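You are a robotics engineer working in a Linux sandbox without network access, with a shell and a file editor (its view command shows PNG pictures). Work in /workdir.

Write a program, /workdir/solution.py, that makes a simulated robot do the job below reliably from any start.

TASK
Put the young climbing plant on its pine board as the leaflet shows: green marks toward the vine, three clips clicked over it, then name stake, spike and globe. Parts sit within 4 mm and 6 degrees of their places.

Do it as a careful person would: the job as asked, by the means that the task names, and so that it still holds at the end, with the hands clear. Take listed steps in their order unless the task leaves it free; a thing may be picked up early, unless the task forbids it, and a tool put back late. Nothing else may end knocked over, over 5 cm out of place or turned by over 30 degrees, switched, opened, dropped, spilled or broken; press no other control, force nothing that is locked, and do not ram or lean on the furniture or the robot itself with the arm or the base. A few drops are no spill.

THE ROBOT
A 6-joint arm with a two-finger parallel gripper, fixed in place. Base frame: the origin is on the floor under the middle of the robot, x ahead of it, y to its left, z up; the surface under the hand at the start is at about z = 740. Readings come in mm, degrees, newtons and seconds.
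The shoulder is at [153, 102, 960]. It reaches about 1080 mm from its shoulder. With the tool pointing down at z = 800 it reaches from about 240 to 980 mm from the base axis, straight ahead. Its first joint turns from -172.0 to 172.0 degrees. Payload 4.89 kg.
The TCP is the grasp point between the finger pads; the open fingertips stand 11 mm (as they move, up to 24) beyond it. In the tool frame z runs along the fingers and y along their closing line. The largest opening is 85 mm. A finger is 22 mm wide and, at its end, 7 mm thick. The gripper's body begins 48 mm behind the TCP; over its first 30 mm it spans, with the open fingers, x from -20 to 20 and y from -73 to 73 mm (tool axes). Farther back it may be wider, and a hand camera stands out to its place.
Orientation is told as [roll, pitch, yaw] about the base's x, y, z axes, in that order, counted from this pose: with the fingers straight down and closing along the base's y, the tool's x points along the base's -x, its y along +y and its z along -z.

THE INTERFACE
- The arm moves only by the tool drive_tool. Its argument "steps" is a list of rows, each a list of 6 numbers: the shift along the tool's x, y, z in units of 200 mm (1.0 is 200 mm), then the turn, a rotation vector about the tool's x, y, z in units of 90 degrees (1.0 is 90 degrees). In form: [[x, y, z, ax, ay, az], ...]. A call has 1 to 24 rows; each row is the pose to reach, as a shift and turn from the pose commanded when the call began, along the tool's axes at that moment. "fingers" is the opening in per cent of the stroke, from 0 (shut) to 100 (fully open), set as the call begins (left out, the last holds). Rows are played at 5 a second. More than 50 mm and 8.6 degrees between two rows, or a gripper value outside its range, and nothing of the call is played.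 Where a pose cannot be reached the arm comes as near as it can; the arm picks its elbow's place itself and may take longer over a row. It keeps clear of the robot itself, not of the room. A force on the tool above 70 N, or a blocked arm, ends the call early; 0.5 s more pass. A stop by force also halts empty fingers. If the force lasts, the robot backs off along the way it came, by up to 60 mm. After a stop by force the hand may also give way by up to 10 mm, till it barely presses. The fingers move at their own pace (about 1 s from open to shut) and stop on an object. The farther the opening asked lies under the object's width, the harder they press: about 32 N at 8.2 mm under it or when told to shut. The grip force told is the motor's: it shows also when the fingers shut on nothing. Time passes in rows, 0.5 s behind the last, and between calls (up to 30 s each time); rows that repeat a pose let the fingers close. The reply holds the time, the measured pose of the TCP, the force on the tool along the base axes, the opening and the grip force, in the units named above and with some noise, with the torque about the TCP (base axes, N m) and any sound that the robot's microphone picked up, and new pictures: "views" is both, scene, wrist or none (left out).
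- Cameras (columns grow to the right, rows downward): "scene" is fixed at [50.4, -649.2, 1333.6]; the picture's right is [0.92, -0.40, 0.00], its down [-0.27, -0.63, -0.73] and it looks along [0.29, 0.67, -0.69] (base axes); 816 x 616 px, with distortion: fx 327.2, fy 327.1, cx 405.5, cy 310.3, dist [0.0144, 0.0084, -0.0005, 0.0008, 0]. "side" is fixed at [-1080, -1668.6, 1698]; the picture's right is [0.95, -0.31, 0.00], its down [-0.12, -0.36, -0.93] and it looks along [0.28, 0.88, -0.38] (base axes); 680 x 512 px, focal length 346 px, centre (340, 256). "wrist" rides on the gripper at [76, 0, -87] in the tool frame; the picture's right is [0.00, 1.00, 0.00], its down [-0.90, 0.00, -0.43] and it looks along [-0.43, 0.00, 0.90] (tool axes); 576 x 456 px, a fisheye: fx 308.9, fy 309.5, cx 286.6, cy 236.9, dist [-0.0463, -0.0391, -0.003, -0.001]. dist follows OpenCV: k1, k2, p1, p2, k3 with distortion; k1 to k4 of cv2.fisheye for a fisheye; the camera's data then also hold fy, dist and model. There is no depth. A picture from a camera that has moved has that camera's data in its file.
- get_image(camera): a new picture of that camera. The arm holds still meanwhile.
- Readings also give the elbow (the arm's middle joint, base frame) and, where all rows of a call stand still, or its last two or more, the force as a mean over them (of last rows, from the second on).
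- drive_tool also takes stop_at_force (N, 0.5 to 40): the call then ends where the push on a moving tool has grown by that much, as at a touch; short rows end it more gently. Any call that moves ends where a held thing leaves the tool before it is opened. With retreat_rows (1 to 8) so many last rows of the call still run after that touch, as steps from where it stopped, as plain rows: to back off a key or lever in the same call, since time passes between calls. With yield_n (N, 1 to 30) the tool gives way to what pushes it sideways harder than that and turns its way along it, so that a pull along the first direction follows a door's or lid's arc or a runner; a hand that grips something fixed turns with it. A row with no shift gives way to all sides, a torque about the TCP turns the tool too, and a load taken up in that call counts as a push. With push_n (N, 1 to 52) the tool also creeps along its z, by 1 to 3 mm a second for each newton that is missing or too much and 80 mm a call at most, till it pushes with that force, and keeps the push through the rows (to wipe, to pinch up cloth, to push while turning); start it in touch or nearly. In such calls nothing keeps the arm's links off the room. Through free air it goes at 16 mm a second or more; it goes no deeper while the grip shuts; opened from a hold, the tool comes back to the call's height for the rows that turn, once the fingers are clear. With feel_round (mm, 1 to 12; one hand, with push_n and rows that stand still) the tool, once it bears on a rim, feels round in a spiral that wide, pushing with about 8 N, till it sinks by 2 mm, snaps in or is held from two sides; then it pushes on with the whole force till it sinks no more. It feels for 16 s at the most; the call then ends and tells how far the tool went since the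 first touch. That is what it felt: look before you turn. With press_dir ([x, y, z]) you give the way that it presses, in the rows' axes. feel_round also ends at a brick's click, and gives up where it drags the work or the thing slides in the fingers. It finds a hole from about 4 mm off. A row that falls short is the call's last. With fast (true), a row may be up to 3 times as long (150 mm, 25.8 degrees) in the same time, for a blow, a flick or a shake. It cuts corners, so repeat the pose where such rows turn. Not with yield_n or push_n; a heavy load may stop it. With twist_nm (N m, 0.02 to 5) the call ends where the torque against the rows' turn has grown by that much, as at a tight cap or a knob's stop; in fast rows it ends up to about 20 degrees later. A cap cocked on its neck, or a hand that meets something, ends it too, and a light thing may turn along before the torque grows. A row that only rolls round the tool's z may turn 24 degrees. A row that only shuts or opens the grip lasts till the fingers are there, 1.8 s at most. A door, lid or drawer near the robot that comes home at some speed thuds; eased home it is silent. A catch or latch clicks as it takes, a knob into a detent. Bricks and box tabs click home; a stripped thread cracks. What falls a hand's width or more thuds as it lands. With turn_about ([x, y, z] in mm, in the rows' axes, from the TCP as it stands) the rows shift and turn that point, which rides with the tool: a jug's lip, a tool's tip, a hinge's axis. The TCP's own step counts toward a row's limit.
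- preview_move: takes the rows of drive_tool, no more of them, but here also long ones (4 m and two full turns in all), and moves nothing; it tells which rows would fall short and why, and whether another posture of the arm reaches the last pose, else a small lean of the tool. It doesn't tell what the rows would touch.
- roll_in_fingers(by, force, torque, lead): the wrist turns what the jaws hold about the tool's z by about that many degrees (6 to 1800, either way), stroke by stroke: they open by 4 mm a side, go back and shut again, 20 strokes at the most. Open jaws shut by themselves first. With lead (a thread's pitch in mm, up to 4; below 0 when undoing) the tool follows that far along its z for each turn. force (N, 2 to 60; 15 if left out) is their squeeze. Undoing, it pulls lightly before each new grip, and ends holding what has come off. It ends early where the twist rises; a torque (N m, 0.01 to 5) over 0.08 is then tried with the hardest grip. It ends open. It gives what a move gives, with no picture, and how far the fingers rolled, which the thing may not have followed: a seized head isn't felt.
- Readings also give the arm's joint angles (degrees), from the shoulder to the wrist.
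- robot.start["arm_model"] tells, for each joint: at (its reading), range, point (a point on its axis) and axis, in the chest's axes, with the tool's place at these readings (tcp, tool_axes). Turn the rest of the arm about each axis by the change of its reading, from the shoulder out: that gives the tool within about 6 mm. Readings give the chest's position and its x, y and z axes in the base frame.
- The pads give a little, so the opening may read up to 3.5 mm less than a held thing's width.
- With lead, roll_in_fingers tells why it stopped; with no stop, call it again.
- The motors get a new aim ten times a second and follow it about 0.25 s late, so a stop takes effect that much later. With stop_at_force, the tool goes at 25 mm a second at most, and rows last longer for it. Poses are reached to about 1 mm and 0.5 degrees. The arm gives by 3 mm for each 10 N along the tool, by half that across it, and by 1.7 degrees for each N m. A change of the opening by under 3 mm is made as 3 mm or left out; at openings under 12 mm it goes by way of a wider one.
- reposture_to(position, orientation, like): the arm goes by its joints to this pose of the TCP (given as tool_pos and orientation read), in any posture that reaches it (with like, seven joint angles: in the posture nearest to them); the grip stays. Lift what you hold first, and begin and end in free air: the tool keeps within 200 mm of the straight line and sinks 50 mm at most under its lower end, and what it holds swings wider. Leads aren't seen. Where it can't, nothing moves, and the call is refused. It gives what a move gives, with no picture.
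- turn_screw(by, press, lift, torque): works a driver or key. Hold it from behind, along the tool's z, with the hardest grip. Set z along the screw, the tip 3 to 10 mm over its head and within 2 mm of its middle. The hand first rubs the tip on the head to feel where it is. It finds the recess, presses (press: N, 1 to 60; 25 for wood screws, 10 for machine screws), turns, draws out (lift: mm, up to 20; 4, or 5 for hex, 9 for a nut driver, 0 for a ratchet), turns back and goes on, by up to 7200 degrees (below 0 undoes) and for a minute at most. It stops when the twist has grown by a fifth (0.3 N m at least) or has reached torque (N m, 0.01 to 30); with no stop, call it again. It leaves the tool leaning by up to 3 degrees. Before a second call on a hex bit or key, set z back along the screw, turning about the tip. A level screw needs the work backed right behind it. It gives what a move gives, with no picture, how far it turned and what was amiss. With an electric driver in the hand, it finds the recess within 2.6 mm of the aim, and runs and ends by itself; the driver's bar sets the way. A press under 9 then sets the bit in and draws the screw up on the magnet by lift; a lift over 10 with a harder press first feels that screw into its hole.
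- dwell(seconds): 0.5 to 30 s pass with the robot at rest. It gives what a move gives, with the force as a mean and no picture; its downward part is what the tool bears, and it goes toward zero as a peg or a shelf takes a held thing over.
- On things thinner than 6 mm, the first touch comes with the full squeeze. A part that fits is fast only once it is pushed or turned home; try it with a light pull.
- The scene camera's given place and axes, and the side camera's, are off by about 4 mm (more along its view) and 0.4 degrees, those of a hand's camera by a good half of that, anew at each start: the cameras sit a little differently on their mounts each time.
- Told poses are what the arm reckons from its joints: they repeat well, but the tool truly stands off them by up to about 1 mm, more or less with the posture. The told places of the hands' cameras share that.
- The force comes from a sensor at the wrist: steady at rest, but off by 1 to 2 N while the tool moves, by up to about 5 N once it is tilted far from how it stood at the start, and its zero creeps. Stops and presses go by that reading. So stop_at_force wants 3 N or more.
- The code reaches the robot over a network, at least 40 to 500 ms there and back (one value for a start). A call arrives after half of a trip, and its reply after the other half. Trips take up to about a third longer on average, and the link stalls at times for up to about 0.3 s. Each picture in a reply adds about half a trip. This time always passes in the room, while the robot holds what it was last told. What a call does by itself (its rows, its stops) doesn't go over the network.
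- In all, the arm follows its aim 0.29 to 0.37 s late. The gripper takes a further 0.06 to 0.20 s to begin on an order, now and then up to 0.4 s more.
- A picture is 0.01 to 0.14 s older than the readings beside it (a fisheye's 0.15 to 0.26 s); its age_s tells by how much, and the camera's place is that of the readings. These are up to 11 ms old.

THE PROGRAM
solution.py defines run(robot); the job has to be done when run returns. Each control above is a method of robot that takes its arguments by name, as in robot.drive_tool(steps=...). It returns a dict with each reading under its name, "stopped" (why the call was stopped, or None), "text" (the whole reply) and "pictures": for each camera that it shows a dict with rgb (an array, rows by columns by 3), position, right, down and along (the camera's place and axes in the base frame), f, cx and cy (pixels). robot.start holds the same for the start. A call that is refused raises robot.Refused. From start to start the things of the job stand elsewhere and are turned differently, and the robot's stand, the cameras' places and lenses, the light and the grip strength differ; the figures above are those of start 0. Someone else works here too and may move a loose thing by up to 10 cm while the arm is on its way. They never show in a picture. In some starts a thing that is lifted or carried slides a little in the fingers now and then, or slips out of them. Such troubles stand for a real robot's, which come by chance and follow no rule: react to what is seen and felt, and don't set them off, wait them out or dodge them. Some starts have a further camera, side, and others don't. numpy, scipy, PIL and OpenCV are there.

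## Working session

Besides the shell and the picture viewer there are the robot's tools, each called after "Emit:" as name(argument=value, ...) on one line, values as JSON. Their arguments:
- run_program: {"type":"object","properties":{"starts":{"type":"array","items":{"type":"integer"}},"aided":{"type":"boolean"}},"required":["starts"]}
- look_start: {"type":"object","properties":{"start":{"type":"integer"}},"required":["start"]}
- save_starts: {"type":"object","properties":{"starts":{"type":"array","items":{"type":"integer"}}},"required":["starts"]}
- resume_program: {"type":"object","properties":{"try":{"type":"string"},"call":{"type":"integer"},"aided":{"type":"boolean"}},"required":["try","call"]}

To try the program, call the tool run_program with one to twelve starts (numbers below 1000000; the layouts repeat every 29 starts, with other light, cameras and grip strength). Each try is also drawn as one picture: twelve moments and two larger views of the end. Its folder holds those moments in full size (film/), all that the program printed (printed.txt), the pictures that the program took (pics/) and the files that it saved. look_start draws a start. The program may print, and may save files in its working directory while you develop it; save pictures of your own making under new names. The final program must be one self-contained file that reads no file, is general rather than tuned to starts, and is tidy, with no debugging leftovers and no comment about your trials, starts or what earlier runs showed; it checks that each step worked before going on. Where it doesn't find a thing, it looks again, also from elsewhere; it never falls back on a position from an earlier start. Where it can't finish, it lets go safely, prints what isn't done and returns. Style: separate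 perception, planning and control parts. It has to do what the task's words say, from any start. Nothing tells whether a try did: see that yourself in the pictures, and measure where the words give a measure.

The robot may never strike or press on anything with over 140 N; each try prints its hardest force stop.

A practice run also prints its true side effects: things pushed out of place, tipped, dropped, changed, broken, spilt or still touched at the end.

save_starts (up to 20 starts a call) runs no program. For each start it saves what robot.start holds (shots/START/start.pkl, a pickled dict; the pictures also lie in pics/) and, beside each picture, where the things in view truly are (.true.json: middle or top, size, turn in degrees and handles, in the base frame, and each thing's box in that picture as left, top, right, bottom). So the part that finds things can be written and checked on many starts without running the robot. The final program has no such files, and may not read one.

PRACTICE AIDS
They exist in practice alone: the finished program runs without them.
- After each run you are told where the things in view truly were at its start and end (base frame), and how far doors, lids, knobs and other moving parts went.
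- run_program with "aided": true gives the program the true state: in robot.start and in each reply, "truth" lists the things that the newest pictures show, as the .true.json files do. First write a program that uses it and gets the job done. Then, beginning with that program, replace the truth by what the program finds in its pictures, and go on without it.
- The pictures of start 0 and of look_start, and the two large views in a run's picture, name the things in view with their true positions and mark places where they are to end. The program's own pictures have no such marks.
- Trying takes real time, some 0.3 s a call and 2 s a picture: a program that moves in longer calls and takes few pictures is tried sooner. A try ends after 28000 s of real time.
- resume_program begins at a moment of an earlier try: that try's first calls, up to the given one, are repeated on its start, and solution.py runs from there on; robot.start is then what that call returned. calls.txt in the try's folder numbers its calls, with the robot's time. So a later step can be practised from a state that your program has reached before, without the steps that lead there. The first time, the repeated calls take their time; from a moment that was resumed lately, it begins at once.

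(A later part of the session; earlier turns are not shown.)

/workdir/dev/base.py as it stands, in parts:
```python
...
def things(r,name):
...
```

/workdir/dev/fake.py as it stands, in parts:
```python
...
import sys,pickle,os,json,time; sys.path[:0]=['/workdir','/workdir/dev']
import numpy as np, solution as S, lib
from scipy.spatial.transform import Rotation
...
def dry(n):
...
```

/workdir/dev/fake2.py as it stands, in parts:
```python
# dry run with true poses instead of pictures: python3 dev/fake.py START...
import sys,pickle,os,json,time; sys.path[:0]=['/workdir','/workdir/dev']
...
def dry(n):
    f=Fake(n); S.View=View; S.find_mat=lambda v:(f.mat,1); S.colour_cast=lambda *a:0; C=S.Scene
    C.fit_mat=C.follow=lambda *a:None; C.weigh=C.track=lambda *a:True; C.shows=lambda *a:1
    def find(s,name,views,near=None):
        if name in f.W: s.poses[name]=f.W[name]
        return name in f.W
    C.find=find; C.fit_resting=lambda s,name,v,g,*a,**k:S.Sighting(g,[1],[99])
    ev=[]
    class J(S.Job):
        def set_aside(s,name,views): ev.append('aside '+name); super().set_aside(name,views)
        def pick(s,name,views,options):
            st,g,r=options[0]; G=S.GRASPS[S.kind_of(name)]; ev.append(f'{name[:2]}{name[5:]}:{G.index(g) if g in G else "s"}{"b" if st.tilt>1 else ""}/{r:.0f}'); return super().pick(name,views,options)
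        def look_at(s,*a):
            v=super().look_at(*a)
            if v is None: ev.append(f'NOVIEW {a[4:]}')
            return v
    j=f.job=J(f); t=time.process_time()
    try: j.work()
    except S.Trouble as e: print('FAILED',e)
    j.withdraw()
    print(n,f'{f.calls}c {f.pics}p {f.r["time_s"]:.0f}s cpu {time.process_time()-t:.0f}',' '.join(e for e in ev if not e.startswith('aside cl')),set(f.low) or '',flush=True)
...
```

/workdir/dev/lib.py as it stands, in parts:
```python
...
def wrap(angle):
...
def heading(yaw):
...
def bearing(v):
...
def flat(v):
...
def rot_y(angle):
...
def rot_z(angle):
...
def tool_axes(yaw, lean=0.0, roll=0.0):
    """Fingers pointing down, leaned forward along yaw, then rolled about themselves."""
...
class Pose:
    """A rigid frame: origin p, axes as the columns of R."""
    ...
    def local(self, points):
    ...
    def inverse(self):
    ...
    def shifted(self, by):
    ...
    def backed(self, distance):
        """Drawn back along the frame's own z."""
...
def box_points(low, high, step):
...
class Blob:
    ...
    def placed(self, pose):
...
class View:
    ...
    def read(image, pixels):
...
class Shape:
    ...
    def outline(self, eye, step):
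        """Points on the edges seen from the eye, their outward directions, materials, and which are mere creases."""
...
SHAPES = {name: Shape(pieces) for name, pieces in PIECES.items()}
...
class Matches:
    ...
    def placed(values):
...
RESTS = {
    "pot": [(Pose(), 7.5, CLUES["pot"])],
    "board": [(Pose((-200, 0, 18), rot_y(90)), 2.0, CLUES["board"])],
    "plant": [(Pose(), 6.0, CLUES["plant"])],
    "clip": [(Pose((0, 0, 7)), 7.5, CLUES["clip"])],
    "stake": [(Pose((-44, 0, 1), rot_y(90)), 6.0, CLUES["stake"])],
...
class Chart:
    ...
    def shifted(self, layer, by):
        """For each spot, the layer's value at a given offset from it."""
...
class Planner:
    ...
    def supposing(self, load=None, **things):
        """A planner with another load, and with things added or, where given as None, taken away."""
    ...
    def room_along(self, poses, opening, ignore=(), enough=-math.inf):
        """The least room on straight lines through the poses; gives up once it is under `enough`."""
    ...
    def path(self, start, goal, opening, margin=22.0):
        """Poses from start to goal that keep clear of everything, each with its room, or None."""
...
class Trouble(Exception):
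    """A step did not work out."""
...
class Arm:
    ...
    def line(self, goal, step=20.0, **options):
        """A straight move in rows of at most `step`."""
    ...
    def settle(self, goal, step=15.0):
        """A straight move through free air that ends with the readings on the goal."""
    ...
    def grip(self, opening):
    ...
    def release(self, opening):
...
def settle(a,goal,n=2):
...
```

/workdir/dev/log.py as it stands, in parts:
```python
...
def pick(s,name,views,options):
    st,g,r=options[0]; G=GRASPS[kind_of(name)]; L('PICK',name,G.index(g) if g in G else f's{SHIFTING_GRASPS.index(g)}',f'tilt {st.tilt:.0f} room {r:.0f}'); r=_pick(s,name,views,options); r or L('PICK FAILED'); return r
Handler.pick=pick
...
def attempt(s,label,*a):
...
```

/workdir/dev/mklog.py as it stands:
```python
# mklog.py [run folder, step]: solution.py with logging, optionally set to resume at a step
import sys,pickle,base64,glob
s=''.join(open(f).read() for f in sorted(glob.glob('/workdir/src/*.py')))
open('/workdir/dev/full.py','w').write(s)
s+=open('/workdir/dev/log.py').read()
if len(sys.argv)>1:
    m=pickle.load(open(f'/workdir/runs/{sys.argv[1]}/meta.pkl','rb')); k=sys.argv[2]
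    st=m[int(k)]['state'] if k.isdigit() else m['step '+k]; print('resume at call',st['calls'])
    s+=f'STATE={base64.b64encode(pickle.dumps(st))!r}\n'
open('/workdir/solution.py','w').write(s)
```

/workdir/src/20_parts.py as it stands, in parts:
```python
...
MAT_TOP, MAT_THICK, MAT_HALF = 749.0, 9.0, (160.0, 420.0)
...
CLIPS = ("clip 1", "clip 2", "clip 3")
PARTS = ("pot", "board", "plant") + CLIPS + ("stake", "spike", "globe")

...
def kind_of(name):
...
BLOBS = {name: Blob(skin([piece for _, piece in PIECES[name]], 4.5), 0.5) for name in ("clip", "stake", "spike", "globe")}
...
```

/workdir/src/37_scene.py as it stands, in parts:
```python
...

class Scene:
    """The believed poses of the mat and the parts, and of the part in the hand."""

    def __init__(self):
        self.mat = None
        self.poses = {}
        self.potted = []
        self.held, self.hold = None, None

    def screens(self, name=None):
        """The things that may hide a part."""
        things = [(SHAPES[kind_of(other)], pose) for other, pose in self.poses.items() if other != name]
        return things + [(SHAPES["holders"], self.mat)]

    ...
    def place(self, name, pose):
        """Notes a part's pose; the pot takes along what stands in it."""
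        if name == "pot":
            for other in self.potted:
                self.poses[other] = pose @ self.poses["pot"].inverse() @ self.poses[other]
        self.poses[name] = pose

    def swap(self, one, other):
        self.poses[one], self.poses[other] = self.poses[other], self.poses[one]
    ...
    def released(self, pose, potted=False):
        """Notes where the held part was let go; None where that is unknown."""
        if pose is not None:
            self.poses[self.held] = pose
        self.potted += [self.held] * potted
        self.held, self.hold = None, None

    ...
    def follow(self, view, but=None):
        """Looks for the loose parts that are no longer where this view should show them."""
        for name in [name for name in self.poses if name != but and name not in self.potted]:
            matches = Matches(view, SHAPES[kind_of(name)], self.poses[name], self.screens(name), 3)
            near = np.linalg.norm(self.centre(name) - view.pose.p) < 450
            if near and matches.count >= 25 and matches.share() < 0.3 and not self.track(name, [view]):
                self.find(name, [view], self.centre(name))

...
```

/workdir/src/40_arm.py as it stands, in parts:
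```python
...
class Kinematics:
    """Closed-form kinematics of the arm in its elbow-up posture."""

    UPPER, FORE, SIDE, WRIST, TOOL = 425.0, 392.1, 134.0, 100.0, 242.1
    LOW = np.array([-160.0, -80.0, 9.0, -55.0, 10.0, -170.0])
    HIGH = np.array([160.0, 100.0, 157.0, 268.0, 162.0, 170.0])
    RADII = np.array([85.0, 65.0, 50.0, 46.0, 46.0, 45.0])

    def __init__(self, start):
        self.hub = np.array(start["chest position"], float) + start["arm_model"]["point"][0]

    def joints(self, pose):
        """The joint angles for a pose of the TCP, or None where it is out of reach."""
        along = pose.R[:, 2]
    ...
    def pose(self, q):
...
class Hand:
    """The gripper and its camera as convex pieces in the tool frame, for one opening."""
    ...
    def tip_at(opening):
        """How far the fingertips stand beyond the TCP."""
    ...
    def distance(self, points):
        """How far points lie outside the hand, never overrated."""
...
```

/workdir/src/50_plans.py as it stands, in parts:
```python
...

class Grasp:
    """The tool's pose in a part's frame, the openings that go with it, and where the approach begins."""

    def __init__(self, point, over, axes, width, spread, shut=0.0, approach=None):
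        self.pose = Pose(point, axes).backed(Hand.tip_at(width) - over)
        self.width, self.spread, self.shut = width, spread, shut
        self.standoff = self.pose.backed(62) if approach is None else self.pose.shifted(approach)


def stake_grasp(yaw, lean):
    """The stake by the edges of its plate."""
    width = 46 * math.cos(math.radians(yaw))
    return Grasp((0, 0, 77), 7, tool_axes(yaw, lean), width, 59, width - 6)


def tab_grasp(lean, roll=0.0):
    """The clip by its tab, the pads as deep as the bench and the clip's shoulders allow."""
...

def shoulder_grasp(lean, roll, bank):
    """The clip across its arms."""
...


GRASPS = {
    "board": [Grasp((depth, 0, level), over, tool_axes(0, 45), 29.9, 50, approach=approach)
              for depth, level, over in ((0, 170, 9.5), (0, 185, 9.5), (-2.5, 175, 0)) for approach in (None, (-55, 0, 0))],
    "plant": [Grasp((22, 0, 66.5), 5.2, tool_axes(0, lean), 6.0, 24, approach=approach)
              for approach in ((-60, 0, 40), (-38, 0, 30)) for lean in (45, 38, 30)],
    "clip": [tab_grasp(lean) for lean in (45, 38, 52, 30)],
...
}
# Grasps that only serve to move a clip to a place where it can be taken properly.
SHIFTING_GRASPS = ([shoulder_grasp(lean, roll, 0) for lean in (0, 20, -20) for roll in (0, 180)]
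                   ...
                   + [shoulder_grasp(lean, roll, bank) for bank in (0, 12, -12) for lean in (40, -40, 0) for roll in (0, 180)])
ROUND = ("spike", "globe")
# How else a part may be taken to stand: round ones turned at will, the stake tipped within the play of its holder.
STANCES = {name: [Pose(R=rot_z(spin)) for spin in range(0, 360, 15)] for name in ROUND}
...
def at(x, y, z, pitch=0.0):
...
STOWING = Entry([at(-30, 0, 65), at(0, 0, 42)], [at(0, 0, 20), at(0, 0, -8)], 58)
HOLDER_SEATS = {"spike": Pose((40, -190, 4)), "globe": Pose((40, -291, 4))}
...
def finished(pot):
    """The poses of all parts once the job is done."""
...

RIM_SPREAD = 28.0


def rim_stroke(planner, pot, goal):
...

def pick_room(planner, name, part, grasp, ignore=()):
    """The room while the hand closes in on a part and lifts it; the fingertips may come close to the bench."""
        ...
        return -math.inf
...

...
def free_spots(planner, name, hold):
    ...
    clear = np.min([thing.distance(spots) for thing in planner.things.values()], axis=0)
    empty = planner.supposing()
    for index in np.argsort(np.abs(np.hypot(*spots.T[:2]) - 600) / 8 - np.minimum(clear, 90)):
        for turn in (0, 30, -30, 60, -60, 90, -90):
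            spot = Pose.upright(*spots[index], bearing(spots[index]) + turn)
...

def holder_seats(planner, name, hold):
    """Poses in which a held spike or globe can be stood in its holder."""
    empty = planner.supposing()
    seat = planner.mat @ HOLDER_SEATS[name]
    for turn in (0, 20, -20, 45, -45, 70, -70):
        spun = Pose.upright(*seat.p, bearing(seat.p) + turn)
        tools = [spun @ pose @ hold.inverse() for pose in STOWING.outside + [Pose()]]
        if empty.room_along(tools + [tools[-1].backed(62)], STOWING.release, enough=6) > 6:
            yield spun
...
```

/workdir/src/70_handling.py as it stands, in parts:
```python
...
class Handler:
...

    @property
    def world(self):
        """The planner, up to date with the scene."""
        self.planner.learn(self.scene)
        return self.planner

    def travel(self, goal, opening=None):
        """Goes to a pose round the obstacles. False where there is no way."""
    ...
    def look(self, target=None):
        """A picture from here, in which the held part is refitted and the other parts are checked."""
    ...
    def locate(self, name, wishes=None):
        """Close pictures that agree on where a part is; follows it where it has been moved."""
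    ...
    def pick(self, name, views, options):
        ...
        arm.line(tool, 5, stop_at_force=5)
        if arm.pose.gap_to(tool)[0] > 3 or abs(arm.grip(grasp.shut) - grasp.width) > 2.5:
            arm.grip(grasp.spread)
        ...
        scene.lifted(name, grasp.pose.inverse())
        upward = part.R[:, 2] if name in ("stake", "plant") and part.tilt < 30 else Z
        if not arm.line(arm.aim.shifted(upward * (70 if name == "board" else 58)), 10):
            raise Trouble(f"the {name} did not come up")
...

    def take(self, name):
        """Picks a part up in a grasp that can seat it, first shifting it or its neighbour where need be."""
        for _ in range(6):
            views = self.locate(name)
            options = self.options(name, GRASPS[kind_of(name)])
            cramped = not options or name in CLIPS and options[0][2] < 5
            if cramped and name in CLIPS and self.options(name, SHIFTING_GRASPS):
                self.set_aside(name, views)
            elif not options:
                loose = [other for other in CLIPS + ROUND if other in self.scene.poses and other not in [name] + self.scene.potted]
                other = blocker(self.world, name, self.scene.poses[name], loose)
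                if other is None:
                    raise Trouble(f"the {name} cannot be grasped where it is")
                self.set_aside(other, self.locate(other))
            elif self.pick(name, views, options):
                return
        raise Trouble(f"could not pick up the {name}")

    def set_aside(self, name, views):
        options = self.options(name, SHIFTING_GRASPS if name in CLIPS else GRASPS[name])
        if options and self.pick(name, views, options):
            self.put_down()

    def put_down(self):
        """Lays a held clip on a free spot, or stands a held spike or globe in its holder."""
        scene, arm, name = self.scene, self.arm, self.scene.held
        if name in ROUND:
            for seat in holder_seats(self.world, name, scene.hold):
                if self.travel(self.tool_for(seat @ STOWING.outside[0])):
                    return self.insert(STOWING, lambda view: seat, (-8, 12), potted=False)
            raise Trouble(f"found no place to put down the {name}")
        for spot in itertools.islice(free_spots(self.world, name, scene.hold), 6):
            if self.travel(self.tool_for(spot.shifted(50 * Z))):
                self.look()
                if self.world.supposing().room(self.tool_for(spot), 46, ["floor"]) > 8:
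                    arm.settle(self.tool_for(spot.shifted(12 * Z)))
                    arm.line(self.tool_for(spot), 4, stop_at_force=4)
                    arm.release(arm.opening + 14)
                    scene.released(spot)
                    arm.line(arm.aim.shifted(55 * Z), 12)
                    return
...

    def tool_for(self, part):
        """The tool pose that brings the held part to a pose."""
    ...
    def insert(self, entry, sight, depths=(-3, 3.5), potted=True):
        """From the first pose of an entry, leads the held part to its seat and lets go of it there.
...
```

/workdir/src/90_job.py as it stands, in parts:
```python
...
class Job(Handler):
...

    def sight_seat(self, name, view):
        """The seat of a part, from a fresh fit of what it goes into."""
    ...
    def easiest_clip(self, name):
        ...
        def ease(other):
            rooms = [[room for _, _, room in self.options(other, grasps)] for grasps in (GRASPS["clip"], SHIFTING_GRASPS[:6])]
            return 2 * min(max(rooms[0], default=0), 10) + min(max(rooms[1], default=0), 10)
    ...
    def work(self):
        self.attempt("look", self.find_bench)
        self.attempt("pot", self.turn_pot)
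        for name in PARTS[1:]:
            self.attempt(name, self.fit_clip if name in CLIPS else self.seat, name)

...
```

View /workdir/shots/21/pics/000_scene.png

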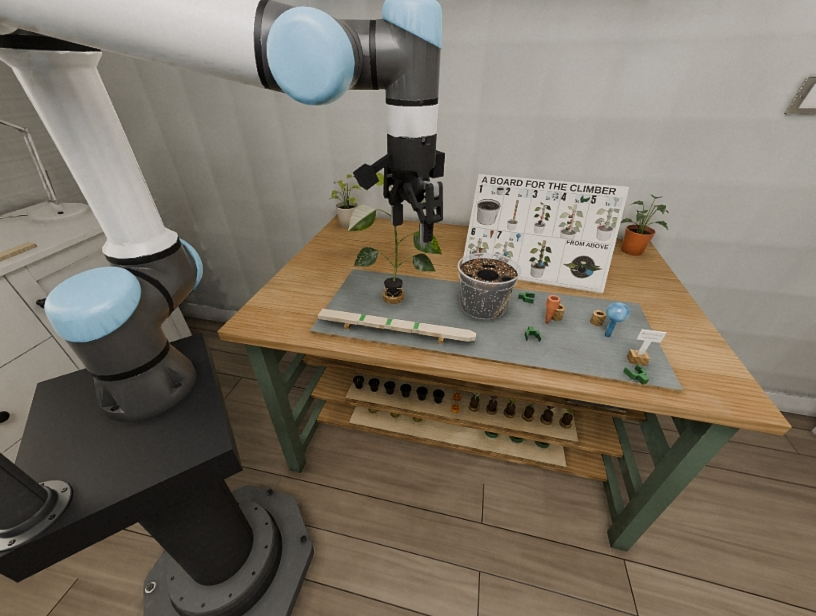

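```bash
cd /workdir && python3 - <<'E'
import re
p='src/50_plans.py'; s=open(p).read()
old=s[s.index('class Grasp:'):s.index('def stake_grasp')]
new='''class Grasp:
    """The tool's pose in a part's frame, the openings that go with it, and where the approach begins."""

    def __init__(self, point, over, axes, width, spread, shut=0.0, approach=None, give=2.5):
        self.pose = Pose(point, axes).backed(Hand.tip_at(width) - over)
        self.width, self.spread, self.shut, self.give = width, spread, shut, give
        self.standoff = self.pose.backed(62) if approach is None else self.pose.shifted(approach)


'''
s=s.replace(old,new)
old=s[s.index('def shoulder_grasp'):s.index('GRASPS = {')]
new='''def span_grasp(one, other, lean, roll):
    """The clip between two opposite points of its outline."""
    one, other = np.append(one, 0.0), np.append(other, 0.0)
    yaw, width = bearing(other - one) - 90, flat(other - one)
    ahead = np.sign(lean) * (11 * math.cos(math.radians(lean)) - 3) * heading(yaw)
    height = -5.0 + 11 * math.sin(math.radians(abs(lean)))
    return Grasp((one + other) / 2 + ahead + height * Z, 0, tool_axes(yaw, lean, roll), width, width + 12, 25, give=width - 29)


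'''
s=s.replace(old,new)
old=s[s.index('# Grasps that only serve'):s.index('ROUND = ')]
new='''# Grasps that only serve to move a part to a place where it can be taken properly, the surest first.
CLIP_DIAGONALS = [((x, -side * y), (21, side * 16.6)) for x, y in ((-2.5, 16.6), (-21, 6)) for side in (1, -1)]
SHIFTING_GRASPS = {
    "clip": ([span_grasp((5, -16.6), (5, 16.6), lean, roll) for lean in (0, 20, -20, 40, -40, 52, -52) for roll in (0, 180)]
             + [tab_grasp(lean, roll) for lean in (0, 20, -20, 35, 50) for roll in (0, 180)]
             + [span_grasp(*ends, lean, roll) for lean in (0, 20, -20, 40, -40, 52, -52) for ends in CLIP_DIAGONALS for roll in (0, 180)]),
    "spike": [Grasp((0, 0, 67), 7, tool_axes(0, lean, roll), 29.4, 48, 24) for lean in (45, 70, 20, 95, 0, 120) for roll in (0, 180)],
    "globe": [Grasp((0, 0, 72), 10, tool_axes(0, lean, roll), 47.6, 66, 43) for lean in (62, 35, 85, 10, 110, 135) for roll in (0, 180)],
}
'''
s=s.replace(old,new)
old=s[s.index('def pick_room'):s.index('def holder_seats')]
new='''def upward_of(name, part):
    """The way in which a part comes out of what it stands in."""
    return part.R[:, 2] if name in ("stake", "plant") and part.tilt < 30 else Z


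def pick_room(planner, name, part, grasp, ignore=()):
    """The room while the hand closes in on a part and lifts it; the fingertips may come close to the bench."""
    tool, others = part @ grasp.pose, planner.supposing(**{name: None})
    if tool.R[2, 2] > 0.1 or any(others.room(tool, opening, ignore, plenty=1) < 0.2 for opening in (grasp.width, grasp.spread)):
        return -math.inf
    way = [part @ grasp.standoff, tool, tool.shifted(LIFTS[0] * upward_of(name, part))]
    camera = tool(Hand.at(grasp.spread).camera.corners)[:, 2].min() - MAT_TOP
    return min(camera, others.room_along(way, grasp.spread, ["floor", *ignore], enough=1.0))


def lift_of(planner, tool, upward, opening):
    """The pose over a grasp in which the loaded hand has most room."""
    poses = [tool.shifted(height * upward) for height in LIFTS]
    rooms = [planner.room(pose, opening, plenty=45) for pose in poses]
    return poses[int(np.argmax([room if min(rooms[:k + 1]) > min(rooms[0], 3) - 1 else -1e9 for k, room in enumerate(rooms)]))]


def pick_options(planner, name, part, grasps, ignore=()):
    """Ways to take a part, best first: its stance, the grasp, and the room that they leave."""
    options = []
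    for rank, grasp in enumerate(grasps):
        if sum(room > 8 for *_, room in options) >= 4:
            break
        for stance in STANCES.get(name, [Pose()]):
            room = pick_room(planner, name, part @ stance, grasp, ignore)
            if room > 2.0:
                q = planner.kin.joints(part @ stance @ grasp.standoff)
                ease = min(np.minimum(q - planner.kin.LOW, planner.kin.HIGH - q).min(), 30)
                merit = min(room, 12) + ease / 15 - abs(q[5]) / 120 - 6 * rank / max(len(grasps), 10) - 0.4 * stance.tilt
                options.append((merit, stance, grasp, room))
    return [option[1:] for option in sorted(options, key=lambda option: -option[0])]


def is_handy(name, options):
    """Whether a part can be taken as it lies, without being shifted first."""
    return bool(options) and (name not in CLIPS or options[0][2] >= 5)


def blocker(planner, name, part, loose):
    """A loose part without which this one could be taken."""
    grasps = GRASPS[kind_of(name)] + SHIFTING_GRASPS.get(kind_of(name), [])
    for other in sorted(loose, key=lambda other: np.linalg.norm(planner.things[other].centre - part.p))[:3]:
        if pick_options(planner.supposing(**{other: None}), name, part, grasps):
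            return other
    return None


def once_planted(planner, pot):
    """A planner that also keeps clear of where board and plant are going to stand."""
    poses = finished(pot)
    return planner.supposing(**{f"potted {name}": BLOBS[name].placed(poses[name]) for name in ("board", "plant")})


def free_spots(planner, name, hold):
    """Poses on the mat where a held part can be laid down and then taken properly, or else at least more easily."""
    kind = kind_of(name)
    rest, needed = RESTS[kind][-1][0], SHAPES[kind].reach + 18
    spots = planner.mat(box_points((-110, -370, 0), (110, 370, 0), 37.0))
    clear = np.min([thing.distance(spots + 7 * Z) for thing in planner.things.values()], axis=0)
    order = np.argsort(np.abs(np.hypot(*spots.T[:2]) - 600) / 8 - np.minimum(clear, needed + 45))
    for grasp, count in ((GRASPS[kind][0], 40), (SHIFTING_GRASPS[kind][0], 15)):
        for index, turn in itertools.product(order[clear[order] > needed][:count], (0, 30, -30, 60, -60, 90, -90, 135, -135, 180)):
            spot = Pose.upright(*spots[index], bearing(spots[index]) + turn) @ rest
            tool = spot @ hold.inverse()
            if (all(planner.room(pose, 60, ["floor"], plenty=15) > 14 for pose in (tool, tool.shifted(50 * Z)))
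                    and pick_room(planner, name, spot, grasp) > 12):
                yield spot


'''
s=s.replace(old,new)
s=s.replace('''RIM_SPREAD = 28.0
''','''RIM_SPREAD = 28.0
LIFTS = (30.0, 45.0, 60.0, 75.0)
''')
s=s.replace('''    empty = planner.supposing()
    seat = planner.mat @ HOLDER_SEATS[name]
    for turn in (0, 20, -20, 45, -45, 70, -70):''','''    seat = planner.mat @ HOLDER_SEATS[name]
    for turn in (0, 20, -20, 45, -45, 70, -70, 110, -110, 180):''').replace('if empty.room_along(tools + [tools[-1]','if planner.room_along(tools + [tools[-1]')
open(p,'w').write(s)

p='src/40_arm.py'; s=open(p).read(); s=s.replace('157.0, 268.0','161.0, 268.0'); open(p,'w').write(s)

p='src/70_handling.py'; s=open(p).read()
s=s.replace('''abs(arm.grip(grasp.shut) - grasp.width) > 2.5:''','''not -grasp.give < arm.grip(grasp.shut) - grasp.width < 2.5:''')
s=s.replace('''        upward = part.R[:, 2] if name in ("stake", "plant") and part.tilt < 30 else Z
        if not arm.line(arm.aim.shifted(upward * (70 if name == "board" else 58)), 10):''','''        if not arm.line(lift_of(self.world, arm.aim, upward_of(name, part), arm.opening), 10):''')
old=s[s.index('    def take(self'):s.index('    def tool_for')]
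new='''    def take(self, name):
        """Picks a part up in a grasp that can seat it, first shifting it or its neighbour where need be."""
        for _ in range(6):
            views = self.locate(name)
            options = self.options(name, GRASPS[kind_of(name)])
            if not is_handy(name, options) and self.set_aside(name, views):
                continue
            if not options:
                self.make_room(name)
            elif self.pick(name, views, options):
                return
        raise Trouble(f"could not pick up the {name}")

    def make_room(self, name):
        """Shifts the neighbour that keeps the hand from a part."""
        scene = self.scene
        loose = [other for other in CLIPS + ROUND if other in scene.poses and other not in [name] + scene.potted]
        other = blocker(self.world, name, scene.poses[name], loose)
        if other is None or not self.set_aside(other, self.locate(other)):
            raise Trouble(f"the {name} cannot be grasped where it is")

    def set_aside(self, name, views):
        """Tries to move a part to an open place. False where there is no grasp for that."""
        options = self.options(name, SHIFTING_GRASPS.get(kind_of(name), []))
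        upright = name in ROUND and self.scene.poses[name].tilt < 30
        if options and self.pick(name, views, options):
            self.stow() if upright else self.lay_down()
        return bool(options)

    def stow(self):
        """Stands the held part in its holder."""
        scene, name = self.scene, self.scene.held
        for seat in holder_seats(self.world.supposing(), name, scene.hold):
            if self.travel(self.tool_for(seat @ STOWING.outside[0])):
                return self.insert(STOWING, lambda view: seat, (-8, 12), potted=False)
        raise Trouble(f"found no way to the holder of the {name}")

    def lay_down(self):
        """Lays the held part on a free spot of the mat."""
        scene, arm, name = self.scene, self.arm, self.scene.held
        for spot in itertools.islice(free_spots(once_planted(self.world, scene.poses["pot"]), name, scene.hold), 6):
            if self.travel(self.tool_for(spot.shifted(50 * Z))):
                self.look()
                if self.world.supposing().room(self.tool_for(spot), 60, ["floor"]) > 8:
                    arm.settle(self.tool_for(spot.shifted(12 * Z)))
                    arm.line(self.tool_for(spot), 4, stop_at_force=4)
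                    arm.release(arm.opening + 14)
                    scene.released(spot)
                    arm.line(arm.aim.shifted(50 * Z), 12)
                    return
        raise Trouble(f"found no place to put down the {name}")

'''
s=s.replace(old,new); open(p,'w').write(s)

p='src/90_job.py'; s=open(p).read()
s=s.replace('''    def sight_seat(''','''    def clear_round_pot(self):
        """Moves those parts into the open that would be hard to take once board and plant stand in the pot."""
        scene = self.scene

        def hemmed(name):
            planner = once_planted(self.world, scene.poses["pot"])
            near = flat(scene.poses[name].p - scene.poses["pot"].p) < 260
            return near and not is_handy(name, pick_options(planner, name, scene.poses[name], GRASPS[kind_of(name)]))

        for name in CLIPS + ROUND:
            for _ in range(3):
                if name in scene.poses and hemmed(name) and not self.set_aside(name, self.locate(name)):
                    self.make_room(name)

    def sight_seat(''')
s=s.replace('(GRASPS["clip"], SHIFTING_GRASPS[:6])','(GRASPS["clip"], SHIFTING_GRASPS["clip"][:6])')
s=s.replace('''        self.attempt("pot", self.turn_pot)
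''','''        self.attempt("pot", self.turn_pot)
        self.attempt("clearing", self.clear_round_pot)
''')
open(p,'w').write(s)

p='src/37_scene.py'; s=open(p).read()
s=s.replace('''        self.poses[name] = pose

    def swap''','''        self.poses[name] = unspun(pose) if name in ROUND else pose

    def swap''')
s=s.replace('''class Scene:''','''def unspun(pose):
    """The pose of a round part without the turn about its own axis, which can't be seen."""
    yaw = bearing(pose.R[:, 2])
    return Pose(pose.p, rot_z(yaw) @ rot_y(pose.tilt) @ rot_z(-yaw if pose.tilt < 30 else 0))


class Scene:''')
s=s.replace('''        if pose is not None:
            self.poses[self.held] = pose
''','''        if pose is not None:
            self.place(self.held, pose)
''')
open(p,'w').write(s)
p='src/50_plans.py'; s=open(p).read(); s=s.replace('ROUND = ("spike", "globe")\n',''); open(p,'w').write(s)
p='src/20_parts.py'; s=open(p).read(); s=s.replace('PARTS = ("pot", "board", "plant") + CLIPS + ("stake", "spike", "globe")','ROUND = ("spike", "globe")\nPARTS = ("pot", "board", "plant") + CLIPS + ("stake",) + ROUND'); open(p,'w').write(s)
p='dev/fake.py'; s=open(p).read()
s=s.replace("def set_aside(s,name,views): ev.append('aside '+name); super().set_aside(name,views)","def set_aside(s,name,views): return super().set_aside(name,views)")
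s=s.replace('G.index(g) if g in G else "s"','G.index(g) if g in G else "s%d"%S.SHIFTING_GRASPS[S.kind_of(name)].index(g)')
s=s.replace("if name in f.W: s.poses[name]=f.W[name]","if name in f.W: s.place(name,f.W[name])")
open(p,'w').write(s)
open('dev/fake2.py','w').write(s.replace("import numpy as np, solution as S, lib","sys.path.insert(0,'/workdir/v'); import numpy as np, solution_dry as S, lib"))
p='dev/log.py'; s=open(p).read(); s=s.replace("SHIFTING_GRASPS.index(g)","SHIFTING_GRASPS[kind_of(name)].index(g)"); open(p,'w').write(s)
E
export OMP_NUM_THREADS=1; dev/mk.sh; (python3 dev/fake.py 8 20 21 24 > v/d1.txt 2>&1 &  python3 dev/fake.py 13 14 15 0 > v/d2.txt 2>&1; wait); cat v/d1.txt v/d2.txt
```

```text
Traceback (most recent call last):
  File "/workdir/dev/fake.py", line 57, in <module>
    if n!='-v': dry(int(n))
                ~~~^^^^^^^^
  File "/workdir/dev/fake.py", line 52, in dry
    try: j.work()
         ~~~~~~^^
  File "/workdir/solution.py", line 2093, in work
    self.attempt("look", self.find_bench)
    ~~~~~~~~~~~~^^^^^^^^^^^^^^^^^^^^^^^^^
  File "/workdir/solution.py", line 2078, in attempt
    step(*names)
    ~~~~^^^^^^^^
  File "/workdir/solution.py", line 1946, in find_bench
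    self.lens.centre_on_pads(views)
    ~~~~~~~~~~~~~~~~~~~~~~~~^^^^^^^
  File "/workdir/solution.py", line 379, in centre_on_pads
    pads = fit_shape(SHAPES["open pads"], [view], view.tool, (4, 4, 4, 0.01, 0.01, 0.01), slack=4.0)
  File "/workdir/solution.py", line 599, in fit_shape
    lens = views[0].lens
           ^^^^^^^^^^^^^
AttributeError: 'View' object has no attribute 'lens'
Traceback (most recent call last):
  File "/workdir/dev/fake.py", line 57, in <module>
    if n!='-v': dry(int(n))
                ~~~^^^^^^^^
  File "/workdir/dev/fake.py", line 52, in dry
    try: j.work()
         ~~~~~~^^
  File "/workdir/solution.py", line 2093, in work
    self.attempt("look", self.find_bench)
    ~~~~~~~~~~~~^^^^^^^^^^^^^^^^^^^^^^^^^
  File "/workdir/solution.py", line 2078, in attempt
    step(*names)
    ~~~~^^^^^^^^
  File "/workdir/solution.py", line 1946, in find_bench
    self.lens.centre_on_pads(views)
    ~~~~~~~~~~~~~~~~~~~~~~~~^^^^^^^
  File "/workdir/solution.py", line 379, in centre_on_pads
    pads = fit_shape(SHAPES["open pads"], [view], view.tool, (4, 4, 4, 0.01, 0.01, 0.01), slack=4.0)
  File "/workdir/solution.py", line 599, in fit_shape
    lens = views[0].lens
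           ^^^^^^^^^^^^^
AttributeError: 'View' object has no attribute 'lens'
```

```bash
cd /workdir && sed -i 's/S.colour_cast=lambda \*a:0;/S.colour_cast=S.Lens.centre_on_pads=lambda *a:0;/' dev/fake.py dev/fake2.py && export OMP_NUM_THREADS=1; (python3 dev/fake.py 8 20 21 24 > v/d1.txt 2>&1 &  python3 dev/fake.py 13 14 15 0 > v/d2.txt 2>&1; wait); cat v/d1.txt v/d2.txt
```

```text
8 233c 80p 544s cpu 49 cl2:s3/15 cl3:s14/22 bo:2/19 pl:0/34 cl1:0/21 cl2:0/21 cl3:s3/17 cl3:0/21 st:0/46 sp:0/24 gl:0/13 
20 216c 76p 489s cpu 41 cl2:s44/9 bo:0/48 pl:0/34 cl1:0/12 cl2:0/21 cl3:s1/54 cl3:0/21 st:0/46 sp:0/48 gl:0/25 
21 236c 80p 543s cpu 37 cl1:s1/5 cl3:s1/28 bo:0/48 pl:0/34 cl1:0/21 cl2:0/21 cl3:s36/19 cl3:0/21 st:6b/41 sp:0/18 gl:0/13 
24 213c 76p 501s cpu 42 cl1:s42/7 bo:0/28 pl:0/34 cl1:0/20 cl2:0/21 cl3:s56/14 cl3:0/21 st:1/18 sp:0/48 gl:0/30 
clearing: found no place to put down the clip 2
board: it slipped out of the fingers
13 238c 85p 546s cpu 46 cl1:s42/3 cl2:s1/12 bo:0/48 bo:0/48 pl:0/34 cl1:0/21 cl2:s1/12 cl2:0/21 cl3:0/21 st:7b/2 sp:0/53 gl:2/23 
14 226c 80p 528s cpu 50 cl1:s3/28 cl2:s1/29 bo:0/48 pl:0/34 cl1:0/21 cl2:0/21 cl3:3/21 st:0/46 sp:s2/60 sp:0/40 gl:0/35 
15 220c 76p 525s cpu 41 cl3:s1/25 bo:0/28 pl:1/24 cl1:0/21 cl2:3/7 cl3:s1/24 cl3:0/21 st:0/46 sp:0/25 gl:0/28 
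0 215c 76p 485s cpu 40 cl1:s0/17 bo:0/48 pl:0/34 cl1:0/21 cl2:1/12 cl3:s0/59 cl3:0/21 st:0/46 sp:0/17 gl:0/35 
```

```bash
cd /workdir && python3 - <<'E'
p='src/50_plans.py'; s=open(p).read()
old=s[s.index('def is_handy'):s.index('def once_planted')]
new='''def best_room(options):
    return options[0][2] if options else -math.inf


def shifting_options(planner, name, part, ignore=()):
    return pick_options(planner, name, part, SHIFTING_GRASPS.get(kind_of(name), []), ignore)


def part_to_shift(planner, name, loose, room):
    """Which of the loose parts to move so that one of them can be taken with more than the present room, if any."""
    own = best_room(shifting_options(planner, name, loose[name]))
    if own >= ROOMY:
        return name
    grasps = GRASPS[kind_of(name)] + SHIFTING_GRASPS.get(kind_of(name), [])
    others = sorted((other for other in loose if other != name), key=lambda other: flat(loose[other].p - loose[name].p))
    for other in [other for other in others if kind_of(other) in SHIFTING_GRASPS][:3]:
        freed = best_room(pick_options(planner.supposing(**{other: None}), name, loose[name], grasps))
        if min(freed, best_room(shifting_options(planner, other, loose[other]))) > max(room, own) + 2:
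            return other
    return name if own > room + 1 else None


'''
s=s.replace(old,new)
s=s.replace('RIM_SPREAD = 28.0\n','RIM_SPREAD = 28.0\nROOMY = 6.0\n')
open(p,'w').write(s)

p='src/70_handling.py'; s=open(p).read()
old=s[s.index('    def take(self'):s.index('    def stow')]
new='''    def take(self, name):
        """Picks a part up in a grasp that can seat it, first shifting it or its neighbour where need be."""
        for _ in range(7):
            views = self.locate(name)
            options = self.options(name, GRASPS[kind_of(name)])
            if best_room(options) < ROOMY and self.make_room(name, best_room(options), views):
                continue
            if not options:
                raise Trouble(f"the {name} cannot be grasped where it is")
            if self.pick(name, views, options):
                return
        raise Trouble(f"could not pick up the {name}")

    def make_room(self, name, room, views=None):
        """Tries to move a hemmed-in part, or else its neighbour, into the open. False where that would not help."""
        scene = self.scene
        other = name not in scene.potted and part_to_shift(self.world, name, scene.loose, room)
        if other:
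            views = views if views and other == name else self.locate(other)
            options = shifting_options(self.world, other, scene.poses[other])
            upright = other in ROUND and scene.poses[other].tilt < 30
            if options and self.pick(other, views, options):
                self.stow() if upright else self.lay_down()
        return bool(other)

'''
s=s.replace(old,new); open(p,'w').write(s)

p='src/90_job.py'; s=open(p).read()
old=s[s.index('        scene = self.scene\n\n        def hemmed'):s.index('    def sight_seat')]
new='''        poses = self.scene.poses
        for name in CLIPS + ROUND:
            for _ in range(3):
                if name not in poses or flat(poses[name].p - poses["pot"].p) > 260:
                    break
                room = best_room(pick_options(once_planted(self.world, poses["pot"]), name, poses[name], GRASPS[kind_of(name)]))
                if room >= ROOMY or not self.make_room(name, room):
                    break

'''
s=s.replace(old,new); open(p,'w').write(s)
p='src/37_scene.py'; s=open(p).read()
s=s.replace('''    def screens(self''','''    @property
    def loose(self):
        return {name: pose for name, pose in self.poses.items() if name not in self.potted}

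    def screens(self''')
s=s.replace("for name in [name for name in self.poses if name != but and name not in self.potted]:","for name in [name for name in self.loose if name != but]:")
open(p,'w').write(s)
for p in ('dev/fake.py','dev/fake2.py'):
    s=open(p).read(); s=s.replace("        def set_aside(s,name,views): return super().set_aside(name,views)\n","""        def travel(s,*a):
            r=super().travel(*a)
            if not r: ev.append('NOWAY '+sys._getframe(1).f_code.co_name); s.noway=a; V and pickle.dump((s.arm.aim,a,s.world,s.arm.opening),open('/workdir/v/noway.pkl','wb'))
            return r
"""); open(p,'w').write(s)
E
export OMP_NUM_THREADS=1; dev/mk.sh; python3 dev/fake.py 13 -v
```

```text
clearing: found no place to put down the clip 2
board: it slipped out of the fingers
13 253c 92p 580s cpu 45 cl1:s42/3 cl2:s1/12 bo:0/48 bo:0/48 pl:0/34 cl1:0/21 cl2:s1/12 cl2:0/21 cl3:0/21 sp:s0/20 st:0/46 sp:0/15 gl:2/23 
```

```bash
cd /workdir && export OMP_NUM_THREADS=1; cat > v/dbg.py <<'E'
import sys; sys.argv=['x']; exec(open('/workdir/dev/fake.py').read())
old=S.free_spots
def fs(pl,name,hold):
    n=0
    for s in old(pl,name,hold):
        n+=1; print(name,'spot',pl.mat.local(s.p).round(),round(S.wrap(s.yaw-S.bearing(s.p)))); yield s
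    print('exhausted',n)
S.free_spots=fs
dry(13)
E
python3 v/dbg.py
```

```text
clip 1 spot [-110.  -74.    7.] 0
exhausted 0
clearing: found no place to put down the clip 2
board: it slipped out of the fingers
clip 2 spot [110. 370.   7.] 0
13 253c 92p 580s cpu 39 cl1:s42/3 cl2:s1/12 bo:0/48 bo:0/48 pl:0/34 cl1:0/21 cl2:s1/12 cl2:0/21 cl3:0/21 sp:s0/20 st:0/46 sp:0/15 gl:2/23 
```

```bash
cd /workdir && python3 - <<'E'
p='src/50_plans.py'; s=open(p).read()
old=s[s.index('def once_planted'):s.index('def holder_seats')]
new='''def once_planted(planner, pot):
    """A planner for the time when board and plant stand in the pot."""
    poses = finished(pot)
    return planner.supposing(**{name: BLOBS[name].placed(poses[name]) for name in ("board", "plant")})


def free_spots(planner, pot, name, hold):
    """Poses on the mat where a held part can be laid down and later taken properly, or else at least more easily."""
    kind, now, later = kind_of(name), planner.supposing(), once_planted(planner, pot)
    rest, needed = RESTS[kind][-1][0], SHAPES[kind].reach + 15
    spots = planner.mat(box_points((-125, -385, 0), (125, 385, 0), 32.0))
    clear = np.min([thing.distance(spots + 7 * Z) for world in (now, later) for thing in world.things.values()], axis=0)
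    order = np.argsort(np.abs(np.hypot(*spots.T[:2]) - 600) / 8 - np.minimum(clear, needed + 45))
    for grasp, wanted in ((GRASPS[kind][0], 14), (GRASPS[kind][0], 8), (SHIFTING_GRASPS[kind][0], 8)):
        for index in order[clear[order] > needed]:
            for turn in (0, 30, -30, 60, -60, 90, -90, 135, -135, 180):
                spot = Pose.upright(*spots[index], bearing(spots[index]) + turn) @ rest
                tool = spot @ hold.inverse()
                if (all(now.room(pose, 56, ["floor"], plenty=wanted) >= wanted for pose in (tool, tool.shifted(50 * Z)))
                        and pick_room(later, name, spot, grasp) > wanted):
                    yield spot
                    break


'''
s=s.replace(old,new); open(p,'w').write(s)
p='src/70_handling.py'; s=open(p).read()
s=s.replace('free_spots(once_planted(self.world, scene.poses["pot"]), name, scene.hold)','free_spots(self.world, scene.poses["pot"], name, scene.hold)')
s=s.replace('room(self.tool_for(spot), 60, ["floor"]) > 8','room(self.tool_for(spot), 56, ["floor"]) > 6')
open(p,'w').write(s)
E
export OMP_NUM_THREADS=1; dev/mk.sh; python3 dev/fake.py 13; cp solution.py v/solution_dry.py; (nohup python3 dev/fake2.py $(seq 0 28) > v/dall.txt 2>&1 &); python3 dev/mklog.py
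```

```text
13 235c 83p 538s cpu 35 cl1:s42/3 cl2:s1/12 bo:0/48 pl:0/34 cl1:0/21 cl2:0/21 cl3:0/21 sp:s0/20 st:0/46 sp:0/15 gl:2/23 
```

Emit:
run_program(starts=[21,14], aided=true)

```text
start 21: the program ran to its end; ended at 798 s after 392 calls; force stops 0; side effects: cl plant is still touched; picture: runs/033_start21/film.png
truly, at the start (base frame, mm): filled nursery pot middle [828.0, -85.0, 811.0], turned -45.0 degrees; notched pine board middle [570.0, -45.0, 767.0], turned 45.0 degrees; young climbing plant middle [647.0, 88.0, 918.0], turned -45.0 degrees; white name stake middle [977.0, -430.0, 797.0], turned -45.0 degrees; clay watering spike middle [919.0, -228.0, 788.0], turned 32.0 degrees; blue watering globe middle [1004.0, -341.0, 797.0], turned 119.0 degrees; green vine clip middle [956.0, -123.0, 756.0], turned -144.0 degrees; green vine clip middle [932.0, -457.0, 756.0], turned -17.0 degrees; green vine clip middle [845.0, -243.0, 756.0], turned 144.0 degrees; staking kit board middle [796.0, -117.0, 761.0], turned -45.0 degrees
truly, at the end (base frame, mm): filled nursery pot middle [830.0, -84.0, 811.0], turned -11.0 degrees; notched pine board middle [836.0, -53.0, 979.0], turned -10.0 degrees; young climbing plant middle [824.0, -89.0, 982.0], turned -15.0 degrees; white name stake middle [777.0, -107.0, 868.0], turned -11.0 degrees; clay watering spike middle [871.0, -119.0, 843.0], turned 74.0 degrees; blue watering globe middle [872.0, -119.0, 892.0], turned -152.0 degrees; green vine clip middle [833.0, -66.0, 994.0], turned -10.0 degrees; green vine clip middle [833.0, -65.0, 1064.0], turned -10.0 degrees; green vine clip middle [833.0, -66.0, 924.0], turned -10.0 degrees; staking kit board middle [796.0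, -117.0, 761.0], turned -45.0 degrees; staking leaflet middle [1119.0, 8.0, 873.0], turned -51.0 degrees
truly, parts that move: mailer right front ear turns from 90 (shut) to 0 (open) degrees: -0 at the start, -0 to -0 on the way, -0 at the end; mailer front wall turns from 90 (shut) to 0 (open) degrees: 0 at the start, 0 to 0 on the way, 0 at the end; mailer right inner wall turns from 90 (shut) to 0 (open) degrees: 0 at the start, 0 to 0 on the way, 0 at the end; mailer right outer wall turns from 90 (shut) to 0 (open) degrees: -0 at the start, -0 to -0 on the way, -0 at the end; mailer left inner wall turns from 90 (shut) to 0 (open) degrees: 0 at the start, 0 to 0 on the way, 0 at the end; mailer left front ear turns from 90 (shut) to 0 (open) degrees: -0 at the start, -0 to -0 on the way, -0 at the end; mailer left outer wall turns from 90 (shut) to 0 (open) degrees: -0 at the start, -0 to -0 on the way, -0 at the end
3 742s]  move grip<pick<pick F [ 0.   2.1 -2.2] w 47.5 g 14.7 p [994.2, -335.8, 825.9] 
[365 745s] weigh globe ok 0.81/250 e[-0.  -0.5 -1.2] y0.0 t3/0 d [-1.4  0.4 -0.1  0.4  2.8  0. ] pick<pick
[366 750s]  move travel<seat F [2.3 3.1 0.4] w 47.5 g 14.5 p [840.6, -170.1, 993.2] 
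[367 750s] weigh globe ok 0.86/250 e[-0.1 -0.6 -1. ] y0.0 t1/3 d [-2.4  0.3 -0.4  0.3  3.6 -0.1] insert<seat
[367 750s] track pot ok 0.81/98 e[-0.2  0.3  0.4] y1.0 t0/0 sight_seat<insert
[367 750s] track spike ok 0.95/73 e[-0.6 -0.6 -1.3] y0.0 t1/0 sight_seat<insert
[374 759s] weigh globe ok 0.81/250 e[-0.3 -0.5 -0.3] y0.0 t12/15 d [-2.4  0.3 -0.4  0.3  3.6 -0.1] insert<seat
[374 759s] track pot ok 0.95/54 e[0.  0.6 0.3] y0.2 t0/0 sight_seat<insert
[374 759s] track spike ok 0.94/63 e[-1.2 -1.5 -1.5] y0.0 t1/0 sight_seat<insert
[376 763s]  move line<insert<seat F [3.1 3.5 0.3] w 47.5 g 15.1 p [857.5, -142.5, 946.7] 
[377 765s]  move line<insert<seat F [2.2 3.1 0.4] w 47.5 g 14.8 p [863.7, -132.1, 943.4] 
[378 767s]  move line<insert<seat F [3.  3.5 2.1] w 47.5 g 14.7 p [863.4, -131.7, 920.4] stopped in row 8: the force on the tool changed by as much as was aske
[379 769s]  move grip<release<insert F [2.6 3.3 1.2] w 56.5 g 0.0 p [863.4, -131.7, 920.4] 
[381 771s] track pot ok 0.87/55 e[-0.4  0.7  0.3] y-13.9 t0/0 sits<seat
[381 771s] track globe ok 0.78/123 e[-1.4 -1.1 -0.1] y0.0 t12/0 sits<seat
[381 771s] SITS globe False [ 6.2 12.4]
[382 775s]  move travel<look_at<locate F [-0.2  1.1 -0.1] w 85.2 g 0.1 p [817.4, -154.2, 1034.8] 
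[383 775s] track globe ok 0.92/94 e[-3.4 -3.9  0.7] y0.0 t9/0 locate<take
[383 775s] PICK globe 0 tilt 0 room 38
[384 778s]  move grip<travel<pick F [0.1 1.  0. ] w 66.5 g 0.1 p [817.5, -154.1, 1034.8] 
[386 782s] track globe ok 0.8/118 e[-3. -1. -1.] y0.0 t6/0 pick<pick
[386 782s] PICK FAILED
[388 787s] track globe ok 0.94/91 e[-3.5 -1.2 -0.1] y0.0 t5/0 locate<take
[388 787s] PICK globe 0 tilt 0 room 13
[389 789s]  move grip<travel<pick F [0.5 0.5 0.1] w 66.5 g 0.2 p [815.4, -153.9, 1034.0] 
[392 797s] track pot NO 0.47/113 e[-0.4  0.7  0.3] y-13.9 t0/0 follow<pick
[392 797s] find pot ok 0.71/57 e[11.7 -5.  -9.3] y29.9 t3/0 follow<pick
[392 797s] track globe NO 0.02/200 e[-85.2  33.5 -10.6] y0.0 t4/0 pick<pick
[392 797s] PICK FAILED
globe: could not get a clear look at the globe
globe: could not get a clear look at the globe
globe: could not get a clear look at the globe
globe: could not get a clear look at the globe
Not done: globe
[392 797s] END cpu 464

start 14: the program ran to its end; ended at 992 s after 535 calls; force stops 0; side effects: cl spike is still touched; picture: runs/033_start14/film.png
truly, at the start (base frame, mm): filled nursery pot middle [575.0, -260.0, 811.0], turned -90.0 degrees; notched pine board middle [420.0, -50.0, 767.0], turned 0.0 degrees; young climbing plant middle [568.0, -10.0, 918.0], turned -90.0 degrees; white name stake middle [438.0, -610.0, 797.0], turned -90.0 degrees; clay watering spike middle [450.0, -717.0, 754.0], turned -176.0 degrees; blue watering globe middle [569.0, -598.0, 797.0], turned 139.0 degrees; green vine clip middle [478.0, -409.0, 756.0], turned -13.0 degrees; green vine clip middle [513.0, -499.0, 756.0], turned 96.0 degrees; green vine clip middle [396.0, -441.0, 756.0], turned 164.0 degrees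; staking kit board middle [530.0, -260.0, 761.0], turned -90.0 degrees
truly, at the end (base frame, mm): filled nursery pot middle [580.0, -259.0, 811.0], turned -32.0 degrees; notched pine board middle [595.0, -233.0, 979.0], turned -32.0 degrees; young climbing plant middle [575.0, -266.0, 980.0], turned -31.0 degrees; white name stake middle [522.0, -262.0, 868.0], turned -31.0 degrees; clay watering spike middle [450.0, -717.0, 783.0], turned -176.0 degrees; blue watering globe middle [569.0, -598.0, 797.0], turned 139.0 degrees; green vine clip middle [589.0, -244.0, 924.0], turned -32.0 degrees; green vine clip middle [589.0, -244.0, 994.0], turned -32.0 degrees; green vine clip middle [589.0, -244.0, 1064.0], turned -32.0 degrees; cutting pack middle [625.0, -680.0, 442.0], turned -90.0 degrees
truly, parts that move: mailer right front ear turns from 90 (shut) to 0 (open) degrees: -0 at the start, -0 to -0 on the way, -0 at the end; mailer front wall turns from 90 (shut) to 0 (open) degrees: 0 at the start, 0 to 0 on the way, 0 at the end; mailer right inner wall turns from 90 (shut) to 0 (open) degrees: 0 at the start, 0 to 0 on the way, 0 at the end; mailer right outer wall turns from 90 (shut) to 0 (open) degrees: -0 at the start, -0 to -0 on the way, -0 at the end; mailer left inner wall turns from 90 (shut) to 0 (open) degrees: 0 at the start, 0 to 0 on the way, 0 at the end; mailer left outer wall turns from 90 (shut) to 0 (open) degrees: -0 at the start, -0 to -0 on the way, -0 at the end
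 track stake ok 0.96/111 e[ 0.6 -2.  -1.4] y-1.6 t2/2 pick<pick
[497 932s]  move line<pick<pick F [-3.4 -1.8  0.3] w 59.2 g 0.0 p [517.0, -273.2, 908.1] 
[498 934s]  move grip<pick<pick F [-3.4 -1.7 -0.3] w 46.4 g 24.1 p [516.9, -273.2, 908.0] 
[500 937s] weigh stake ok 0.67/225 e[ 1.9 -0.1 -1.9] y-1.9 t2/3 d [ 2.3  0.1 -0.7  1.  -0.4 -0.6] pick<pick
[502 939s] weigh stake ok 0.81/219 e[ 1.4 -0.3 -2.1] y-1.7 t0/0 d [ 2.3  0.1 -0.7  1.  -0.4 -0.6] insert<seat
[502 939s] track pot ok 0.89/162 e[ 2.  -0.5 -0.4] y0.8 t0/0 sight_seat<insert
[509 947s] weigh stake ok 0.79/218 e[ 1.5 -0.3 -1.4] y-2.1 t0/0 d [ 2.2  0.3  0.1  1.2 -0.5 -0.2] insert<seat
[509 947s] track pot ok 0.9/180 e[ 1.8 -0.4 -0.1] y0.9 t0/0 sight_seat<insert
[513 953s]  move line<insert<seat F [-3.3 -1.2 -0.7] w 46.1 g 24.3 p [517.2, -269.5, 935.0] 
[514 955s]  move line<insert<seat F [-1.3  1.4  0.2] w 46.1 g 23.5 p [515.2, -272.1, 920.6] 
[515 957s]  move line<insert<seat F [-2.4 -0.2  1.3] w 46.1 g 23.6 p [514.6, -273.5, 908.0] stopped in row 6: the force on the tool changed by as much as was aske
[516 959s]  move grip<release<insert F [-2.7 -0.5  0.3] w 53.1 g 0.0 p [514.6, -273.5, 908.0] 
[518 961s] track pot ok 0.9/96 e[ 0.4 -0.9 -0.3] y1.4 t0/0 sits<seat
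[518 961s] track stake ok 1.0/113 e[-0.5 -3.1 -1.1] y-1.4 t2/2 sits<seat
[518 961s] SITS stake True [2.3 2.8]
[518 961s] ===== spike cpu 99
[520 965s] track spike ok 0.83/132 e[ 1.5 -1.5 -2.5] y0.0 t81/89 locate<take
[520 965s] PICK spike s2 tilt 0 room 60
[521 968s]  move grip<travel<pick F [-0.4  0.8 -0.3] w 48.1 g 0.1 p [423.5, -708.9, 849.7] 
[523 971s] track spike ok 0.77/153 e[ 0.5 -0.7 -1.2] y0.0 t86/89 pick<pick
[523 971s] PICK FAILED
[525 975s] track spike ok 0.9/131 e[ 1.5 -1.8 -2.6] y0.0 t84/89 locate<take
[525 975s] PICK spike s2 tilt 0 room 60
[526 978s]  move grip<travel<pick F [-0.9  0.9 -0.6] w 48.1 g 0.0 p [421.3, -708.4, 852.1] 
[528 981s] track spike ok 0.91/150 e[ 0.6 -0.9 -0.9] y0.0 t88/89 pick<pick
[532 988s]  move line<pick<pick F [-1.6  0.  -1.1] w 48.1 g 0.1 p [450.2, -750.8, 770.0] 
[533 990s]  move grip<pick<pick F [-1.6  0.  -1.2] w 29.9 g 23.3 p [450.1, -750.7, 770.1] 
[535 992s] weigh spike ok 0.86/227 e[0.2 1.3 0.7] y0.0 t89/89 d [-1.3  0.5 -1.6  0.5  0.4 -0.1] pick<pick
spike: found no place to put down the spike
spike: found no way to bring the spike to the pot
spike: found no way to bring the spike to the pot
spike: found no way to bring the spike to the pot
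Not done: spike, globe
[535 992s] END cpu 101
```

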